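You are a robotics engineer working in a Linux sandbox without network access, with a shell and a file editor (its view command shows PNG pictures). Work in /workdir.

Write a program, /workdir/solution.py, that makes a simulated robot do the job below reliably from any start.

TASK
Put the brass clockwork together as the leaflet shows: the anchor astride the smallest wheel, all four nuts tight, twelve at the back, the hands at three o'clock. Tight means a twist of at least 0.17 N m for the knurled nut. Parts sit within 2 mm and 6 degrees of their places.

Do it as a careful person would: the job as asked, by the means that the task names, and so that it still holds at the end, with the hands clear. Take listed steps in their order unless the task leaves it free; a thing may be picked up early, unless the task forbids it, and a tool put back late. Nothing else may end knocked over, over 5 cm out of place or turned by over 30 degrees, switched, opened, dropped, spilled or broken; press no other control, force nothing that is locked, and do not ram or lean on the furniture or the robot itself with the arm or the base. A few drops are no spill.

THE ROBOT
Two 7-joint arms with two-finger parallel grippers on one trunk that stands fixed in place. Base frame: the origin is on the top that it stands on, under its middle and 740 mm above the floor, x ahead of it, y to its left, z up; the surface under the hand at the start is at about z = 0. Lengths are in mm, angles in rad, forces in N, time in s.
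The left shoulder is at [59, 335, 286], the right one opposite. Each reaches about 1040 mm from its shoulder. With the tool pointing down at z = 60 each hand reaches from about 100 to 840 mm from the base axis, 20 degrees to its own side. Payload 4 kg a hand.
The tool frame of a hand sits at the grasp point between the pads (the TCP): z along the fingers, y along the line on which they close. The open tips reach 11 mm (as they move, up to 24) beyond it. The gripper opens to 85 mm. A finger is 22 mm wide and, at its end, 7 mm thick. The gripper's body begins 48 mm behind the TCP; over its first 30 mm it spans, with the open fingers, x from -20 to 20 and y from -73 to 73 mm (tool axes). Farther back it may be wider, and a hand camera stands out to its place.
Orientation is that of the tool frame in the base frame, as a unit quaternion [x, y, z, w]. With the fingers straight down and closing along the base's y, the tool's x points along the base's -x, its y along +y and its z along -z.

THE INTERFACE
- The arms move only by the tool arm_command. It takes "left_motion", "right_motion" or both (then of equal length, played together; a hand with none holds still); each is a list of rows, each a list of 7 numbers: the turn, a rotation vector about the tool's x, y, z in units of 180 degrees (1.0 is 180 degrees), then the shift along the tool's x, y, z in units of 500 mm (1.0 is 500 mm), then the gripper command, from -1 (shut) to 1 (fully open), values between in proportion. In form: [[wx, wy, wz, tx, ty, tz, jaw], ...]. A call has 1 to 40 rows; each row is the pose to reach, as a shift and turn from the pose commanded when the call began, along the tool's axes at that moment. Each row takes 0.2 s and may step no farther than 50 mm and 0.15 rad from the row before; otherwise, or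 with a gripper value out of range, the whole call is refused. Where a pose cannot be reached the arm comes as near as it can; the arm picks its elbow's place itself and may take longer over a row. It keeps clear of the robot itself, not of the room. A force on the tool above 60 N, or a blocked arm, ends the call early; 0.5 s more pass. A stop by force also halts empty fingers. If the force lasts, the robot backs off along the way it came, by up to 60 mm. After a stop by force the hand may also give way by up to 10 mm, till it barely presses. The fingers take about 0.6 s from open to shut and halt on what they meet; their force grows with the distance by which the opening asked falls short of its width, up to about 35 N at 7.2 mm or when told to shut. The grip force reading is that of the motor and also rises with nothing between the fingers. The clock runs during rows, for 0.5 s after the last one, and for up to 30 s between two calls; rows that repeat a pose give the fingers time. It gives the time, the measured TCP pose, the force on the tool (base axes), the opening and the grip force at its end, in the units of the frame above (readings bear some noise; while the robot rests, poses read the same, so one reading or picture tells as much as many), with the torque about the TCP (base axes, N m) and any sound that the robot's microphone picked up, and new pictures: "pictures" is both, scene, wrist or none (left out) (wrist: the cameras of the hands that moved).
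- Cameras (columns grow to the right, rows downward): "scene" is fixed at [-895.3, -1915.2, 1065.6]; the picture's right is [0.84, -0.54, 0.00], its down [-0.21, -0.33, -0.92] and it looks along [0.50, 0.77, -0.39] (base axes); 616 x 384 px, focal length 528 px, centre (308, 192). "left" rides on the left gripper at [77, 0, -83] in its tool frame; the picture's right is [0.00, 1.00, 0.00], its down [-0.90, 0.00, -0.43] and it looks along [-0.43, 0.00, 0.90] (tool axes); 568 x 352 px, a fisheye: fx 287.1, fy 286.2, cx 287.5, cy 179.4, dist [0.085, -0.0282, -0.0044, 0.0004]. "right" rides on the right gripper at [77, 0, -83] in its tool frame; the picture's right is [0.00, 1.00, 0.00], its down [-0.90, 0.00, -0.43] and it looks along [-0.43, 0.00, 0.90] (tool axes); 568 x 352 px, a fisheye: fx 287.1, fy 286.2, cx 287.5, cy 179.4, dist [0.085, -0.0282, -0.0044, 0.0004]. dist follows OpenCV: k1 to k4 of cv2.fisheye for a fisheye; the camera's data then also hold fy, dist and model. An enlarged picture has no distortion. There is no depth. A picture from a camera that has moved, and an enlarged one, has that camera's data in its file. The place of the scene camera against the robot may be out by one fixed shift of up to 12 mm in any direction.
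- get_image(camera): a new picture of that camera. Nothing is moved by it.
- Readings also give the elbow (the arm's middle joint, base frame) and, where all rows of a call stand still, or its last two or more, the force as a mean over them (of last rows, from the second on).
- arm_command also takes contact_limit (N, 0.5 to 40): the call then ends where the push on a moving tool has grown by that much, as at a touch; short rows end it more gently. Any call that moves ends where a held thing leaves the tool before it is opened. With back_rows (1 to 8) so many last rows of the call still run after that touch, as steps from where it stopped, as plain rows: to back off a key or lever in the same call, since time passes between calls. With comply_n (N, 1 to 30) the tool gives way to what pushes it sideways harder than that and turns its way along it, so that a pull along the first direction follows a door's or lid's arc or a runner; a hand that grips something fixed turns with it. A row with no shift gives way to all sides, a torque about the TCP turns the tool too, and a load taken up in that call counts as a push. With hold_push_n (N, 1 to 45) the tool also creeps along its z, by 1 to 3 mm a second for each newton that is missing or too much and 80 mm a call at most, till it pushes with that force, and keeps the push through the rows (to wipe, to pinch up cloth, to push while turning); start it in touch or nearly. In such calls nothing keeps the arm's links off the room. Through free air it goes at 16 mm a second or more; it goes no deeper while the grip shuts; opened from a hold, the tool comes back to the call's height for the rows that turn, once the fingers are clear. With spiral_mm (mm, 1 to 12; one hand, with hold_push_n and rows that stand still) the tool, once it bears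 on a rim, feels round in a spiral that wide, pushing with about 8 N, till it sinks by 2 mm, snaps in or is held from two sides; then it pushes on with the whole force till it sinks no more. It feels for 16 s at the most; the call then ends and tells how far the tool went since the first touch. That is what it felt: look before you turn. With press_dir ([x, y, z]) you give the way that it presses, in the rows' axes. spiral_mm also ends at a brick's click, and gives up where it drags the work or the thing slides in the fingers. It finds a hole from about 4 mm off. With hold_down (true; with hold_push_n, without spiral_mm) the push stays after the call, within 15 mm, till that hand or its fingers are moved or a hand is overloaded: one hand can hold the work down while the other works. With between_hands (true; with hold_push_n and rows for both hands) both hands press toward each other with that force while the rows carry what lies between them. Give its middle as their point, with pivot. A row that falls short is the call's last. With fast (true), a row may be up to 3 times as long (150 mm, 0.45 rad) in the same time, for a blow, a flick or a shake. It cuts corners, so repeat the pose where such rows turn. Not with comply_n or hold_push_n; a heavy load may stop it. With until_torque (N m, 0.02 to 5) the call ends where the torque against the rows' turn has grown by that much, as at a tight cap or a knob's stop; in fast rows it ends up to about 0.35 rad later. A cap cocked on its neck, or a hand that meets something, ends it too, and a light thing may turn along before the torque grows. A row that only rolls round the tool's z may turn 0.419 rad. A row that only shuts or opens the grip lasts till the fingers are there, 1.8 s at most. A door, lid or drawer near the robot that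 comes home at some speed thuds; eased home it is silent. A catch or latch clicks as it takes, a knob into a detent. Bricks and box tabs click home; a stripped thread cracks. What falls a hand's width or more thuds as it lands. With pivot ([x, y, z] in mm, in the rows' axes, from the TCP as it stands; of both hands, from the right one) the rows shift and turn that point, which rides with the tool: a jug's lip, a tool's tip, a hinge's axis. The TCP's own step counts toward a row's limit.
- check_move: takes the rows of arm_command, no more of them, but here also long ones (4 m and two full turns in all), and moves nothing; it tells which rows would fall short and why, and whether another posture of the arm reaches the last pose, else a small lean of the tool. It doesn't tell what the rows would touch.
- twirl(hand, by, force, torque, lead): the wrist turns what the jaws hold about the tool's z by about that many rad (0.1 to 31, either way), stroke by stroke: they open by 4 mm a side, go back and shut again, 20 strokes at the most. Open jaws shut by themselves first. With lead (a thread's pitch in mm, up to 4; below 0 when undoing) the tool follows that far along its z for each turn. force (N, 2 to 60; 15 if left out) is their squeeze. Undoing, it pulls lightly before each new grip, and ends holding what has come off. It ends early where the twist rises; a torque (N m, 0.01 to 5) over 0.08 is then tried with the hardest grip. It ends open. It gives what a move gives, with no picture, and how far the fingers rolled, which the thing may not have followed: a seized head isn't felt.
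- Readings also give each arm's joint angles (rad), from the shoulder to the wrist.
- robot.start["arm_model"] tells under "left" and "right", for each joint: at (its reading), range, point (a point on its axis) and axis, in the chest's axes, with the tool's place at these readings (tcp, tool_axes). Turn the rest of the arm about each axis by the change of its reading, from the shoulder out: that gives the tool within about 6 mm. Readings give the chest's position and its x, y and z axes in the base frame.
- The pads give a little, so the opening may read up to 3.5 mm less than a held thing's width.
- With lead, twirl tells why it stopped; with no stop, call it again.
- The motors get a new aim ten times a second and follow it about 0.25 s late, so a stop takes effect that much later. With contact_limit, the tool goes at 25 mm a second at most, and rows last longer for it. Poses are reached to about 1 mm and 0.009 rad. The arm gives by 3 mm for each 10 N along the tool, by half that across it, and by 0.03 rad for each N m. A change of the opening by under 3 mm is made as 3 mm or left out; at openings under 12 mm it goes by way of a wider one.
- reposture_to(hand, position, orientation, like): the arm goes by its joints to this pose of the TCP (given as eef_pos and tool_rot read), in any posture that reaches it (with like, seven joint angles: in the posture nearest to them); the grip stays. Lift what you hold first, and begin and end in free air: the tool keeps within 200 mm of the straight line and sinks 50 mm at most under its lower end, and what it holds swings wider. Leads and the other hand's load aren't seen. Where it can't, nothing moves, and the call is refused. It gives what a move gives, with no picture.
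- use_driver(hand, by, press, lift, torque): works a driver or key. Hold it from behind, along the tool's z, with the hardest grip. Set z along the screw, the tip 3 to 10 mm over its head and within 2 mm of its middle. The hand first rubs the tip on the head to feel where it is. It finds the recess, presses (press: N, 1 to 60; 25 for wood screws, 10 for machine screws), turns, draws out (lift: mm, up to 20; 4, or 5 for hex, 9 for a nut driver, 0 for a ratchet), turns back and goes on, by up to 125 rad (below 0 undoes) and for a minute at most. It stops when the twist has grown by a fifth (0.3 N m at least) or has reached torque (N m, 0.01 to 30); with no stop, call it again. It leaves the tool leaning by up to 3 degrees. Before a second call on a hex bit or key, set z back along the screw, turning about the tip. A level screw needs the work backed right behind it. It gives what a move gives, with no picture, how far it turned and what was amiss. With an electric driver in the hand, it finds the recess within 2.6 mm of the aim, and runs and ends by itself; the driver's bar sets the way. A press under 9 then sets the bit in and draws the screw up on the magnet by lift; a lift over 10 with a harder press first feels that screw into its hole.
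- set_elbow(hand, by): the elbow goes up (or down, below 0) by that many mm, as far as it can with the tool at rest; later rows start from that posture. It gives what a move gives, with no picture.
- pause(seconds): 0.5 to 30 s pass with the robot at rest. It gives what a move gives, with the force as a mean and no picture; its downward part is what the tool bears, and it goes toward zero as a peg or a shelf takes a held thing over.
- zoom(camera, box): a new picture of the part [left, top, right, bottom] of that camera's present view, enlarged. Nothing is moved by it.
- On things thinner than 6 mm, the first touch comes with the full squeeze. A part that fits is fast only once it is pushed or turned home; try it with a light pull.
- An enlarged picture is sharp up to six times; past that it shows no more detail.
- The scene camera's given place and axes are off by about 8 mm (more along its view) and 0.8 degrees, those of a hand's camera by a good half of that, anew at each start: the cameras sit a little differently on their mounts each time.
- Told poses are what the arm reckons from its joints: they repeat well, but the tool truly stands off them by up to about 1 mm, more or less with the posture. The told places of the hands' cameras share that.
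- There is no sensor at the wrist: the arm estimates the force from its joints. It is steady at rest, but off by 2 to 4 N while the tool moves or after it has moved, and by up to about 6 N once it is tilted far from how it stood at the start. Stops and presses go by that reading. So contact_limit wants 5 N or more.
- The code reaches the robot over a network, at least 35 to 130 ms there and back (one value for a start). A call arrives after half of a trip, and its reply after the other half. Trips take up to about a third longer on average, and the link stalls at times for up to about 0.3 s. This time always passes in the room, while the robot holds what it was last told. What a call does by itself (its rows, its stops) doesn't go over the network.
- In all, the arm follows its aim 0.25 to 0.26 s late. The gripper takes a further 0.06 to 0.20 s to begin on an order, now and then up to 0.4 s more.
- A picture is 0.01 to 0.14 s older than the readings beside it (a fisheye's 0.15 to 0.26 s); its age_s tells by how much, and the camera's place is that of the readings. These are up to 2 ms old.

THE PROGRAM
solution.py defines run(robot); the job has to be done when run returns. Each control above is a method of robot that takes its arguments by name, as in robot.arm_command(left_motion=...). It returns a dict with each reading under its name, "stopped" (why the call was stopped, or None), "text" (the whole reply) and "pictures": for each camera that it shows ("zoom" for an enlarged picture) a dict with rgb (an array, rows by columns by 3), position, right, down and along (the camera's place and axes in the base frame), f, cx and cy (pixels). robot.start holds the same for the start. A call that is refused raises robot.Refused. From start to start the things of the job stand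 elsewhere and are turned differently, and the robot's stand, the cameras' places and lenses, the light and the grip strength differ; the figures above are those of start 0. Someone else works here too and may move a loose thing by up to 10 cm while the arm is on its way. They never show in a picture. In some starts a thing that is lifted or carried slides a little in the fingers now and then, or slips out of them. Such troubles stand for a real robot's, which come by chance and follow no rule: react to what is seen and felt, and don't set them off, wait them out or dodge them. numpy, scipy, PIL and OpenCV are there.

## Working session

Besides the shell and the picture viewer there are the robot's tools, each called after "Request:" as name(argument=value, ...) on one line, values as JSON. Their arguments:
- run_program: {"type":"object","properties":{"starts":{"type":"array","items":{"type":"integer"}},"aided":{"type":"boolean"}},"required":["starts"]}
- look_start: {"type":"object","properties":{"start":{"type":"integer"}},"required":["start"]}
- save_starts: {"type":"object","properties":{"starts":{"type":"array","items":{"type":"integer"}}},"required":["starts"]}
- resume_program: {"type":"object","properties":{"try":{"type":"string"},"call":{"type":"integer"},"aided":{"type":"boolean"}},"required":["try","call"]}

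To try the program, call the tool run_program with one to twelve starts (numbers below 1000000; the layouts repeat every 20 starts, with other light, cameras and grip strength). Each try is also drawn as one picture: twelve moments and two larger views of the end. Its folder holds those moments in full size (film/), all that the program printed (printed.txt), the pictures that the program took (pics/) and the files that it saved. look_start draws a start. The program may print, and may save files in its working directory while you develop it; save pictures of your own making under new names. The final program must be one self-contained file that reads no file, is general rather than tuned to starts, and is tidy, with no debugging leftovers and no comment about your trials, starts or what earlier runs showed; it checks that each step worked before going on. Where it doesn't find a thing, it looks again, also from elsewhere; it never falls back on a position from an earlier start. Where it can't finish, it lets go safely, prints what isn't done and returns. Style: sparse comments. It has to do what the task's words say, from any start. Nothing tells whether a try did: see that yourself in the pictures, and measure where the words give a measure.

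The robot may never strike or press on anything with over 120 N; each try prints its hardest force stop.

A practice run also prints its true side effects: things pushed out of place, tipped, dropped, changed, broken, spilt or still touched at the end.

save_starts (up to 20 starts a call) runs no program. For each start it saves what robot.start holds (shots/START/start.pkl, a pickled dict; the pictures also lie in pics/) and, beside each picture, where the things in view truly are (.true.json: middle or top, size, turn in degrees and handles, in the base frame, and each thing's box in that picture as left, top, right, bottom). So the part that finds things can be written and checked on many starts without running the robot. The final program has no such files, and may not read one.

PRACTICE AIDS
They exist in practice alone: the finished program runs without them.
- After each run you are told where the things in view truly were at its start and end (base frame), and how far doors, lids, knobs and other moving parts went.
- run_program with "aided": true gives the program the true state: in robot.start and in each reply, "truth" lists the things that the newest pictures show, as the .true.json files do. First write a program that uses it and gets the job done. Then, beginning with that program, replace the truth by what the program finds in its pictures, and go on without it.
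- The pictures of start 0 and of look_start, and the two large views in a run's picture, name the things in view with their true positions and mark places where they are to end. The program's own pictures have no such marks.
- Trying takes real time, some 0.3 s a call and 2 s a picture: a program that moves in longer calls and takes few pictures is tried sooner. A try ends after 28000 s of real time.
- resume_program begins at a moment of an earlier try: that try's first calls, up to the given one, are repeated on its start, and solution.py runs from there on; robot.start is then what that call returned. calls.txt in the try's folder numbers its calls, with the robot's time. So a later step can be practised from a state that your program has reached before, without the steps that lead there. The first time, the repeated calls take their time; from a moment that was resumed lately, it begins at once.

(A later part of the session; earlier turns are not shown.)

```bash
cd /workdir && cat devtail.py x_main.py x_turn.py mk.py dev.py lg sb tt.py w1.py w2.py w4.py; ls runs; df -h . | tail -1
```

```text
# ---- dev hooks
import pickle as _pk, time as _time, traceback as _tb
np.set_printoptions(precision=2, suppress=True, linewidth=200)
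_B = [None]; _N = [0]
def _log(*a):
    t = _B[0].arms[0].readings['time'] if _B[0] else 0
    with open('log.txt', 'a') as f:
        f.write(f'{t:6.1f} {_time.time() - _T0:5.0f} ' + ' '.join(str(x) for x in a) + '\n')
_T0 = _time.time()
_say = print
print = _log
_init = Bench.__init__
def _i(self, robot):
    _init(self, robot); _B[0] = self
Bench.__init__ = _i
_zoom = Arm.zoom
def _z(self, box):
    picture = self.robot.zoom(camera=self.side, box=[float(x) for x in box])['pictures']['zoom']
    b = _B[0]; _N[0] += 1
    import sys
    who = [f.name for f in _tb.extract_stack()[:-1] if f.name not in ('look', 'look_wide', '<listcomp>')][-1]
    d = dict(picture={**picture, 'rgb': cv2.imencode('.png', picture['rgb'])[1]}, side=self.side, who=who, readings={k: v for k, v in self.readings.items() if k not in ('pictures', 'truth')},
             arms=[(a.mount, a.gains, a.width, b.things.index(a.load) if a.load in b.things else None, a.load_in_tool) for a in b.arms],
             things=[(t.kind.name, t.T, t.seated) for t in b.things], outline=b.outline, wall=b.wall[1][1] if b.wall else None)
    _pk.dump(d, open(f'v{_N[0]:03d}.pkl', 'wb'))
    _log(f'   [v{_N[0]:03d} {who} {self.side}]')
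    return View(picture, told_camera(picture) @ self.mount, self.gains, self.hand()[:1])
Arm.zoom = _z
def show(b):
    for t in b.things:
        print(f'  {t.kind.name:13s}', t.middle.round(1), 'yaw %.0f tilt %.0f' % (np.degrees(heading(t.T[:3, 0])), np.degrees(tilt_of(t.T))), 'score %.2f' % getattr(t, 'score', 0))
def checkpoint(b, name):
    _pk.dump(dict(arms=[(a.mount, a.gains, a.width, b.things.index(a.load) if a.load in b.things else None, a.load_in_tool, a.camera_in_tool) for a in b.arms],
                  things=[(t.kind.name, t.T, t.seated, t.oriented) for t in b.things], outline=b.outline, wall=b.wall[1][1], arm_model=b.arms[0].robot.start['arm_model'],
                  pictures={a.side: {**a.lens, 'rgb': np.zeros(a.lens['rgb'].shape[:2] + (0,))} for a in b.arms},
                  steps=[b.things.index(s.part) if s.part in b.things else None for s in b.steps]), open(f'ck_{name}.pkl', 'wb'))
    print(f'== checkpoint {name} after call {_C[0]}')
_C = [0]
class _Count:
    def __init__(s, r): s._r = r; s.start = r.start; s.Refused = r.Refused
    def __getattr__(s, n):
        f = getattr(s._r, n)
        def g(**k):
            _C[0] += 1
            return f(**k)
        return g
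def restore(robot, blob):
    d = _pk.loads(blob); robot.start = dict(robot.start); robot.start['arm_model'] = d['arm_model']; robot.start['pictures'] = d['pictures']
    b = Job(robot); K = {k.name: k for k in [*PARTS, BLOCK, TRAY, REST]}
    for name, T, seated, oriented in d['things']:
        t = Thing(K[name], T); t.seated, t.oriented = seated, oriented; b.things.append(t)
    for a, (m, g, w, l, H, c) in zip(b.arms, d['arms']):
        a.mount, a.gains, a.width, a.load, a.load_in_tool, a.camera_in_tool = m, g, w, (None if l is None else b.things[l]), H, c
    b.outline = d['outline']; b.wall = [(LEAFLET, d['wall'] @ LEAFLET_LEAN), (WALL, d['wall'])]
    for s, k in zip(b.steps, d['steps']): s.part = None if k is None else b.things[k]
    return b
_send = Arm.send
def _s(self, poses, **options):
    start = self.tool
    stop = _send(self, poses, **options)
    if stop and not options:
        _log('   !!', self.side, stop, '| from', self.polar(start), 'to', self.polar(poses[-1]), 'got', self.polar(self.tool), 'joints', self.reading('joint angles'), 'elbow', self.reading('elbow'),
             'model elbow', self.joints(self.tool)[0].round(), self.readings['text'][:200].replace('\n', ' '))
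    return stop
Arm.send = _s
_call = Arm.call
def _c(self, name, **a):
    try:
        return _call(self, name, **a)
    except Refusal as e:
        _log('   !!', self.side, e, self.polar(self.tool), a.get('position')); raise
Arm.call = _c
_move = Arm.move
def _m(self, goal):
    g0 = gap(self.tool, goal)
    _move(self, goal)
    if VERBOSE: _log('      move', g0 * [1, 1, 1, 1e3, 1e3, 1e3], '->', gap(self.tool, goal) * [1, 1, 1, 1e3, 1e3, 1e3])
Arm.move = _m
VERBOSE = False

def run(robot):
    robot = _Count(robot)
    try:
        if BLOB:
            b = restore(robot, BLOB); _C[0] = CALLS
        else:
            b = Job(robot)
            b.persist(b.prepare)
            show(b)
        for n, step in enumerate(b.steps[:LAST]):
            if step.part is None and n not in SKIP:
                checkpoint(b, n)
                b.persist(b.assemble, step)
        checkpoint(b, LAST)
        _say('ALL DONE')
    except Exception:
        print(_tb.format_exc()); _say(_tb.format_exc()[-100:])

def run(robot):
    robot = _Count(robot)
    b = restore(robot, BLOB); arm = b.arms[0]; B = b.one(BLOCK).T
    p, q = np.r_[PINS[1], 0], np.r_[PINS[2], 0]
    best = None
    for k in (0, 1):
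        T = B @ pose((p + q) / 2 + (DECK + 8 + fingertip(44)) * UP, pointing_down(heading(q - p) + PI / 2 + k * PI))
        if best is None or arm.strain(T) < arm.strain(best): best = T
    T = best
    arm.set_fingers(62)
    b.travel(arm, shifted(T, 70 * UP)); arm.move(T); arm.set_fingers(0)
    _say('grip', arm.opening, arm.reading('wrist_force'))
    arm.move(shifted(T, 70 * UP)); _say('lifted', arm.opening, arm.reading('wrist_force'), arm.reading('moment'))
    s = -np.sign(arm.polar(arm.tool)[3])
    W = [B @ yawed(s * a) @ inv(B) @ shifted(T, 70 * UP) for a in np.linspace(0, PI / 2, 10)]
    arm.follow(W); _say('turned', arm.opening, arm.reading('wrist_force'))
    G = shifted(W[-1], -70 * UP); arm.move(shifted(G, 6 * UP)); arm.send(straight(arm.tool, G, 1)); arm.set_fingers(62); arm.move(W[-1])
"""mk.py [last step] [run dir] [checkpoint]"""
import sys,subprocess,re,os
last=int(sys.argv[1]) if len(sys.argv)>1 else 99; blob=b''; calls=0
if len(sys.argv)>3:
    blob=open(f'{sys.argv[2]}/ck_{sys.argv[3]}.pkl','rb').read()
    calls=int(re.findall(rf'checkpoint {sys.argv[3]} after call (\d+)',open(sys.argv[2]+'/log.txt').read())[-1]); print('resume at call',calls)
open('x_cfg.py','w').write(f'\nBLOB={blob!r}\nCALLS={calls}\nLAST={last}\nSKIP=()\n'+os.environ.get('X','')+'\n')
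subprocess.run(['./build.sh','devtail.py','x_cfg.py','x_main.py'])
import glob,pickle,os,sys,time
for _f in sorted(glob.glob('/workdir/src/*.py')):
    exec(compile(open(_f).read(),_f,'exec'),globals())
np.set_printoptions(precision=2,suppress=True,linewidth=200)
from mont import mont
import tt
def loadr(f): return pickle.load(open(f,'rb'))
told=told_camera
def pic(f): return list(loadr(f)['pictures'].values())[0]
KINDS={k.name:k for k in [*PARTS,BLOCK,TRAY,REST]}
class Fake:
    Refused=KeyError
    def __init__(s,n): s.start=loadr(f'/workdir/shots/{n%20}/start.pkl')
def replay(f):
    """bench, arm, view as they were when a picture was taken"""
    d=loadr(f); n=int(os.path.dirname(f).split('start')[-1].split('_')[0])
    b=globals().get('Job',Bench)(Fake(n)); b.arms[0].readings.update(d['readings']); b.outline=d['outline']
    for name,T,seated in d['things']:
        t=Thing(KINDS[name],T); t.seated=seated; b.things.append(t)
    if d.get('wall') is not None: b.wall=[(LEAFLET,d['wall']@LEAFLET_LEAN),(WALL,d['wall'])]
    for a,(m,g,w,l,H) in zip(b.arms,d['arms']):
        a.mount,a.gains,a.width,a.load,a.load_in_tool=m,g,w,(None if l is None else b.things[l]),H
    arm=b.arms[d['side']=='right']; p=dict(d['picture']); p['rgb']=cv2.imdecode(p['rgb'],1)
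    v=View(p,told(p)@arm.mount,arm.gains,arm.hand()[:1]); v.picture=p; v.who=d['who']
    return b,arm,v
def bgrv(view,g=0.85): return (view.rgb[:,:,::-1]**g*255).astype(np.uint8)
PAL=np.array([[0,90,0],[0,200,255],[0,70,150],[150,200,230],[255,255,255],[90,0,90],[255,80,0],[0,0,255],[0,0,0]])
def paintim(P): 
    P=P[...,:8]; return (PAL[P.argmax(2)]*P.max(2)[...,None]).astype(np.uint8)
def overlay(view,scene,scale=2,spacing=5,crop=None,others=()):
    im=cv2.resize(bgrv(view),None,fx=scale,fy=scale,interpolation=cv2.INTER_CUBIC)
    for n,(shape,T) in enumerate(scene):
        local,normal,trust,p0,p1=view.edge_points(shape,T,scene[:n]+scene[n+1:]+list(others),spacing)
        if not len(local): continue
        uv=view.project(carry(T,local)); off,st=view.find_edges(uv,normal,p0,p1,2)
        for q,o,s in zip(uv,off,st):
            good=(s>0.15 and abs(o)<1.2)
            cv2.circle(im,tuple(np.rint(((q+0.5)*scale-0.5)*16).astype(int)),12,(255,255,0) if good else (255,0,255),-1,cv2.LINE_AA,4)
    if crop is not None:
        u=(view.project(np.array(crop[0],float))*scale).astype(int); r=crop[1]
        im=cv2.getRectSubPix(im,(2*r,2*r),(float(u[0]),float(u[1])))
    return im
def show(b):
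    for t in b.things:
        print(f'  {t.kind.name:13s}', t.middle.round(1), 'yaw %.0f tilt %.0f' % (np.degrees(heading(t.T[:3, 0])), np.degrees(tilt_of(t.T))), 'score %.2f' % getattr(t, 'score', 0))
#!/bin/bash
# lg run [from-checkpoint]: short log
d=$(ls -d /workdir/runs/$1*|head -1); sed -n "/${2:-.}/,\$p" $d/log.txt | grep -v -E ' move |\[v[0-9]' | cut -c1-${W:-170}
#!/bin/bash
# sb run: setbacks per start
for d in /workdir/runs/$1*; do echo "## $(basename $d) $(tail -1 $d/log.txt | cut -c1-13)"; awk '/== checkpoint/{c=$5} /Setback: |!!|Error|given up/{$1="";$2=""; print "  ["c"]" substr($0,2,'${W:-70}')}' $d/log.txt | uniq -c | sed 's/^ *1  / /;s/^ */ /' | head -${N:-12}; done
import json,sys,glob
def things(s):
    out={}
    for c in ['scene','left','right']:
        for t in json.load(open(f'shots/{s}/pics/000_{c}.true.json'))['things']:
            k=(t['name'],tuple(t['centre']))
            out[k]=t
    return list(out.values())
if __name__=='__main__':
  import pickle
  for s in range(20):
    st=pickle.load(open(f'shots/{s}/start.pkl','rb'))
    print('---',s,st['left_eef_pos'],st['right_eef_pos'],st['chest position'])
    for t in things(s):
        print('  ',t['name'],t['centre'],t['size'],t['yaw'],t['tilt'],t['foot_top_z'],{k:v for k,v in t.items() if k not in('name','centre','size','yaw','tilt','foot_top_z','box')} or '')
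from dev import *
import sys
R=sys.argv[1]; ims=[]
for n in sys.argv[2:]:
    b,arm,v=replay(f'runs/{R}/v{int(n):03d}.pkl')
    im=cv2.resize(bgrv(v),(420,420)); cv2.putText(im,f'{n} {v.who}',(4,14),0,0.5,(0,0,255),1); ims.append(im)
mont(ims,'v/a.png',min(4,len(ims)))
from dev import *
def last(R): return sorted(glob.glob(f'runs/{R}/v*.pkl'))[-1]
def plan_map(b,extra=(),name='v/map.png',s=0.7):
    im=np.full((int(1000*s),int(1500*s),3),255,np.uint8)
    px=lambda p:(int((750-p[1])*s),int((900-p[0])*s))
    if b.outline is not None: cv2.polylines(im,[np.array([px(p) for p in b.outline[:,0]])],True,(0,160,0),1)
    for bodies,col in ((b.bodies(),(0,120,200)),(b.fixed(),(100,100,100)),(extra,(255,0,0))):
        for sh,T in bodies:
            for p in carry(T,sh.skin): cv2.circle(im,px(p),0,col,-1)
    for t in b.things: cv2.putText(im,t.kind.name[:6],px(t.middle),0,0.4,(0,0,0),1)
    cv2.imwrite(name,im); return im
if __name__=='__main__':
    ims=[]
    for s in (42,46,47,49,51,52,54,55,56):
        b,arm,v=replay(last(f'020_start{s}'))
        im=plan_map(b,[x for a in b.arms for x in a.hand()],s=0.42); cv2.putText(im,str(s),(5,20),0,0.7,(0,0,255),2); ims.append(im)
    mont(ims,'v/a.png',3)
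from dev import *
from w2 import last
def why(b,arm,T,kind,without,rise=(0,18,45)):
    shape=gripper(round(kind.hold[0]+12)); hands=[(shape,shifted(T,z*UP)) for z in rise]
    near=sorted((round(clearance(hands,[t.body],10),1),t.kind.name) for t in b.things if t not in without)[0]
    return 'strain %.2f %.2f'%(arm.strain(T),arm.strain(shifted(T,45*UP))),near,round(clearance(hands,b.fixed(),35)),round(lowest(hands[:1]),1)
for s,k,n in ((51,PLATE,9),(52,PLATE,9),(56,ANCHOR,4)):
    b,arm,v=replay(last(f'020_start{s}')); th=b.one(k); st=b.steps[n]
    print(s,th.middle,tilt_of(th.T),b.one(BLOCK).middle)
    for arm in b.arms:
        for _,g in grips(k,[0]):
            print(arm.side,'take',why(b,arm,th.T@g,k,[th]),round(clearance([(gripper(round(k.hold[0]+12)),th.T@g)],[th.body],1),1),'seat',why(b,arm,b.seats(st)[0]@g,k,[th]))
    print(len(b.free_spots(th,st)))
002_start1
003_start2
004_start2
005_start3
006_start3
007_start3
008_start3
009_start3
010_start22
010_start26
010_start27
011_start22
011_start26
011_start30
012_start23
013_start23
014_start23
015_start23
016_start23
016_start24
017_start23
018_start23
019_start23
020_start40
020_start41
020_start42
020_start46
020_start47
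020_start48
020_start49
020_start51
020_start52
020_start54
020_start55
020_start56
021_start8
022_start41
/dev/vda        252G  3.4G   78G   5% /
```

```bash
cd /workdir && grep -h -i -E "twirl|rolled" runs/01[6789]*/log.txt runs/01[6789]*/printed.txt 2>/dev/null | cut -c1-420 | head -40; cat x_exp.py | head -50
```

```text
fingers rolled: 16.406
strokes: 6 {'stopped': None, 'time': 722.3, 'fingers rolled': 16.406, 'strokes': 6, 'pictures': {}}
fingers rolled: 15.708
strokes: 6 {'stopped': None, 'time': 791.5, 'fingers rolled': 15.708, 'strokes': 6, 'pictures': {}}
fingers rolled: 5.847
stopped: the twist at the wrist rose to the torque asked for {'stopped': 'the twist at the wrist rose to the torque asked for', 'time': 829.8, 'fingers rolled': 5.847, 'strokes': 4, 'pictures': {}}
 854.9    33 0.2 [  0.68 418.86 108.     0.5    0.01  -0.02] [0.646, 0.51, -0.031, 1.909, 0.01, 0.703, 0.492] ['fingers rolled: 0.017', 'strokes: 2', 'stopped: the twist at the wrist rose to the torque asked for']
 868.6    66 0.28 [  0.68 419.28 107.9   -0.21   0.01  -0.02] [0.78, 0.51, 0.152, 1.913, -0.124, 0.709, -0.087] ['fingers rolled: 0.628', 'strokes: 2', 'stopped: the twist at the wrist rose to the torque asked for']
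 879.8    91 0.35 [  0.68 419.28 107.8   -0.23   0.01  -0.01] [0.778, 0.513, 0.15, 1.908, -0.122, 0.717, -0.105] ['fingers rolled: 0.0', 'strokes: 2', 'stopped: the twist at the wrist rose to the torque asked for']
 891.4   121 0.45 [  0.68 419.35 107.8    3.05   0.01  -0.02] [1.215, 0.611, 0.796, 1.929, -0.6, 0.838, -2.646] ['fingers rolled: 3.002', 'strokes: 2']
 917.0   173 0.6 [  0.68 419.   107.9   -3.08   0.01  -0.02] [1.183, 0.593, 0.745, 1.929, -0.562, 0.817, -2.534] ['fingers rolled: 3.002', 'strokes: 3']
 943.3   237 1.0 [  0.68 419.89 108.8   -2.95   0.01  -0.02] [1.18, 0.592, 0.742, 1.927, -0.562, 0.819, -2.4] ['fingers rolled: 3.002', 'strokes: 3']

def run(robot):
    robot = _Count(robot)
    try:
        b = restore(robot, BLOB); _C[0] = CALLS
        arm = b.arms[1]; nut = b.steps[10].part
        c = arm.polar(arm.tool); c[3] = 0.5
        arm.width = 37
        b.travel(arm, arm.from_polar(c))
        T = pose(nut.T[:3, 3] + (2.5 + fingertip(25)) * UP, arm.from_polar(c)[:3, :3])
        arm.move(shifted(T, 15 * UP)); arm.move(T)
        for torque in (0.2, 0.28, 0.35, 0.45, 0.6, 1.0):
            r = arm.call('twirl', hand=arm.side, by=3, force=15, torque=torque, lead=1.0)
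            print(torque, arm.polar(arm.tool), arm.reading('joint angles'), [l for l in r['text'].split('\n') if not l.startswith(('left', 'right', 'chest', 'time'))])
        arm.set_fingers(35); arm.move(shifted(arm.tool, 40 * UP))
    except Exception:
        print(_tb.format_exc()); _say(_tb.format_exc()[-300:])
```

```bash
cd /workdir && ./lg 020_start41 "checkpoint 9" | cut -c1-200 | head -90
```

```text
 578.9   666 == checkpoint 9 after call 314
 583.8   672 front plate: share 0.92 tilt 0.063 moved [ 0.05  2.17  1.58  0.33 -4.4  -2.8 ]
 586.3   674 front plate: share 0.88 tilt 0.066 moved [-0.1  -0.18  0.81 -3.22 -2.12 -0.69]
 593.5   680 gripped 17.9 24.8 [-2.3, -1.9, 1.3] [ 0.48 -0.19 -0.27  0.   -0.   -0.  ]
 597.3   685 front plate in hand: share 0.89 0.89 moved [-0.38 -0.9   0.46 -0.34 -0.02 -1.02]
 602.1   690 lowered True [-0.06 -0.36  1.15  0.    0.   -0.  ] [1.0, 1.3, -2.4]
 608.3   696 front plate: share 0.93 tilt 0.000 moved [-0.36  0.3  -0.84 -2.08 -1.33 -2.58]
 610.8   698 front plate: share 0.89 tilt 0.000 moved [-0.16  0.22  0.51 -0.   -0.   -0.05]
 616.3   703 gripped 17.9 24.6 [-1.0, -1.5, 1.4] [-0.31  0.43 -0.23 -0.    0.   -0.  ]
 631.9   722 front plate in hand: share 0.88 0.88 moved [ 0.74 -1.14 -0.46 -0.07  0.02  3.03]
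 631.9   723 block: share 0.90 moved [ 0.26  0.71  0.01  0.   -0.   -4.63]
 641.5   736 lowered True [-0.26 -0.22  1.3   0.    0.    0.01] [-0.1, -0.9, -0.5]
 644.5   741 front plate: share 0.91 tilt 0.000 moved [ 0.21 -0.37 -0.41 -1.98 -3.95 -0.88]
 644.5   741 confirm [-0.17 -0.54  0.89 -0.    0.    0.01]
 644.5   741 == checkpoint 10 after call 356
 660.9   754 nut: share 0.79 tilt 0.000 moved [ 0.77 -0.26  0.08 -0.01  0.01  0.03]
 663.4   756 nut: share 0.59 tilt 0.000 moved [  -0.25   -0.11    1.65   -0.     -0.   -210.05]
 665.4   758 nut: share 0.46 tilt 0.000 moved [   0.03    0.01   -0.05    0.      0.   -130.46]
 672.7   764 gripped 23.0 24.7 [0.7, -0.4, 0.7] [ 0.63  0.12  0.13 -0.    0.    0.  ]
 676.9   771 nut in hand: share 0.65 0.65 moved [-0.08  0.03  0.29 -0.01  0.03  0.19]
 676.9   772 block: share 0.86 moved [-1.18 -0.6   0.    0.   -0.    4.17]
 676.9   773 guide: share 0.48 moved [-0.16  0.11  0.02 -0.   -0.   -0.1 ]
 685.5   785 lowered True [-0.3  -0.11  7.4  -0.    0.   -0.01] [-0.1, 0.0, 0.6]
 688.5   789 == checkpoint 11 after call 384
 692.2   793 nut: share 0.77 tilt 0.000 moved [ 1.06 -0.36  0.44  0.04 -0.02  0.05]
 694.7   795 nut: share 0.68 tilt 0.000 moved [ 0.28 -0.19  1.58 -0.    0.   23.69]
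 700.3   800 gripped 23.0 24.9 [1.0, -0.3, 0.8] [ 0.63 -0.04  0.27 -0.   -0.   -0.  ]
 709.8   814 nut in hand: share 0.51 0.64 moved [-0.87  0.27  1.42 -2.43  1.34  0.08]
 709.8   815 block: share 0.70 moved [ 0.13 -1.31  0.01  0.   -0.    3.67]
 709.8   816 guide: share 0.65 moved [-0.11  0.1   0.02 -0.   -0.    0.36]
 718.5   829 lowered True [-0.12  0.11  7.07  0.   -0.    0.  ] [-0.2, -0.4, 1.0]
 721.5   832 == checkpoint 12 after call 408
 727.4   838 nut: share 0.74 tilt 0.000 moved [ 0.99  0.1  -0.13  0.    0.03 -0.03]
 729.9   840 nut: share 0.59 tilt 0.000 moved [  -0.26   -0.32    2.     -0.      0.   -228.8 ]
 731.8   842 nut: share 0.48 tilt 0.000 moved [   0.06    0.07   -0.5     0.      0.   -163.31]
 737.4   845 gripped 25.0 25.1 [2.4, 0.3, 3.6] [ 0.36 -0.69 -0.07 -0.    0.   -0.  ]
 744.2   854 nut in hand: share 0.54 0.54 moved [ 0.04  0.05  0.2  -0.01  0.03 -0.4 ]
 744.2   856 block: share 0.71 moved [1.26 0.53 0.   0.   0.   1.46]
 744.2   857 guide: share 0.62 moved [-0.08 -0.02  0.01  0.   -0.    0.16]
 753.5   869 lowered True [ 0.2   0.1   7.68 -0.   -0.   -0.  ] [-1.3, -0.3, 0.5]
 756.5   872 == checkpoint 13 after call 433
 761.6   878 nut: share 0.72 tilt 0.000 moved [ 1.44  1.9  -0.31  0.05 -0.03  0.01]
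 764.6   881 nut: share 0.71 tilt 0.000 moved [ 0.81 -0.72  1.37 -0.   -0.   28.67]
 770.2   885 gripped 23.0 25.2 [2.6, -0.1, 0.5] [-0.23  0.13  0.11 -0.   -0.    0.  ]
 774.8   893 nut in hand: share 0.60 0.74 moved [-0.3  -0.77  0.56 12.3  -1.42 -8.42]
 779.5   899 lowered True [ 0.81  0.07  0.47  0.   -0.    0.  ] [0.1, -2.2, 0.5]
 793.8   911 nut: share 0.77 tilt 0.000 moved [-0.62 -1.39 -0.17 -2.59  0.58  0.01]
 796.6   914 nut: share 0.47 tilt 0.000 moved [  0.51   0.34   1.6   -0.    -0.   -30.04]
 803.5   919 gripped 23.0 24.4 [-0.9, -0.7, 1.4] [-0.09  0.16 -0.47  0.    0.   -0.  ]
 808.4   927 nut in hand: share 0.30 0.62 moved [ -1.64   0.09   3.91  -1.8  -25.41  -0.23]
 808.4   929 block: share 0.71 moved [-0.58  0.53  0.    0.    0.   -7.9 ]
 808.4   931 guide: share 0.77 moved [ 0.05  0.21  0.03 -0.    0.   -0.29]
 818.4   942 lowered True [-0.31  0.02  8.42  0.01 -0.    0.  ] [0.4, 0.0, 0.4]
 825.5   973 felt [-0.21  0.02  4.92  0.   -0.01  0.01] [0.6, -0.4, -0.2] ['the left tool went since the first touch: [0.0, 0.0, -3.4]', 'head pan, tilt: [-0.099, 1.14]',
 828.7   976 == checkpoint 14 after call 474
 836.8   984 dial: share 0.84 tilt 0.000 moved [ 0.88  2.09  0.49  0.37 -0.18 -9.99]
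 848.5   993 dial: share 0.84 tilt 0.000 moved [ 0.16 -0.02  0.43 -0.   -0.   -0.43]
 854.4   997 gripped 27.2 24.9 [-1.3, -0.4, 0.8] [ 0.13 -0.23 -0.35  0.   -0.    0.  ]
 857.5  1001 Setback: the dial left the fingers
 868.9  1013 dial: share 0.82 tilt 0.000 moved [ 0.07  0.34 -0.07  0.71 -0.18 -6.01]
 871.6  1016 dial: share 0.82 tilt 0.000 moved [ 0.06 -0.03  0.24 -0.   -0.    0.36]
 877.8  1021 gripped 26.9 25.5 [-2.8, -0.6, 0.6] [-0.58  0.63 -0.42  0.   -0.   -0.  ]
 883.5  1031 dial in hand: share 0.82 0.82 moved [ 0.04  0.5  -0.19 -0.01 -0.02 -0.85]
 883.5  1033 front plate: share 0.80 moved [ 0.37  1.39  0.07  0.   -0.   -1.56]
 883.5  1034 guide: share 0.75 moved [-0.11 -0.16  0.02 -0.    0.   -0.13]
 891.4  1054 lowered True [ 0.48  0.78  1.46 -0.   -0.    0.  ] [-0.1, 0.0, 1.5]
 894.4  1060 dial: share 0.99 tilt 0.000 moved [ 0.01 -0.42  0.06  0.02  0.01 -5.63]
 894.4  1060 confirm [ 0.38  0.2   1.53 -0.    0.   -0.  ]
 894.4  1060 == checkpoint 15 after call 512
 910.0  1075 hour hand: share 0.64 tilt 0.000 moved [ 0.86  0.89  0.66  0.   -0.03 -7.24]
 913.0  1077 hour hand: share 0.60 tilt 0.000 moved [ 0.43 -0.13  1.62 -0.   -0.   -0.84]
 920.3  1083 gripped 17.9 24.8 [-0.2, -0.2, 1.8] [ 0.06 -0.27 -0.3  -0.    0.    0.01]
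 929.7  1094 hour hand in hand: share 0.37 0.79 moved [ -1.    -0.7    3.52 -17.67 -68.66   1.57]
 929.7  1096 front plate: share 0.84 moved [ 0.1  -1.97  0.09  0.   -0.    2.26]
 929.7  1098 guide: share 0.41 moved [-0.02 -0.1   0.02 -0.   -0.    0.13]
 934.8  1105 lowered True [ 0.57  0.33 10.6   0.    0.   -0.  ] [-0.2, 0.0, 1.2]
 938.1  1124 felt [ 1.47  0.53  0.2   0.    0.01 -0.  ] [-0.3, 0.4, 1.7] ['the left tool went since the first touch: [0.8, 0.3, -10.2]', 'head pan, tilt: [-0.099, 1.14]',
 941.1  1130 hour hand: share 0.67 tilt 0.000 moved [-0.73 -0.82  1.23 -2.47 -6.85  1.11]
 941.1  1130 confirm [ 0.53 -0.22  1.42 -0.    0.   -0.  ]
 941.1  1130 == checkpoint 16 after call 538
 947.2  1136 minute hand: share 0.82 tilt 0.000 moved [-0.38 -0.85 -0.18  0.02 -0.06 -1.68]
 949.5  1138 minute hand: share 0.77 tilt 0.000 moved [ 0.27 -0.32  1.52  0.    0.   -2.02]
 955.3  1143 gripped 14.1 25.0 [0.2, 0.7, 1.7] [-0.03 -0.13 -0.02  0.   -0.    0.  ]
 960.9  1152 minute hand in hand: share 0.80 0.80 moved [ 0.03 -0.37  0.16 -0.    0.   -1.05]
 960.9  1154 front plate: share 0.86 moved [ 0.05  0.02  0.19  0.01  0.   -0.64]
 960.9  1155 guide: share 0.70 moved [-0.   -0.16 -0.01  0.   -0.    0.02]
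 967.2  1165 lowered True [-0.21 -0.51 11.08  0.   -0.   -0.  ] [2.0, 0.0, 1.4]
 970.0  1183 felt [-0.41 -0.41  1.18  0.01 -0.01  0.  ] [2.0, 1.0, 2.9] ['the left tool went since the first touch: [-0.4, -0.3, -9.4]', 'head pan, tilt: [-0.099, 1.14]',
 973.1  1189 minute hand: share 0.78 tilt 0.060 moved [  0.1    0.66  -1.47 -36.2   57.82 -20.03]
 973.1  1189 confirm [-0.17  0.23 -0.29 -0.03  0.05 -0.02]
```

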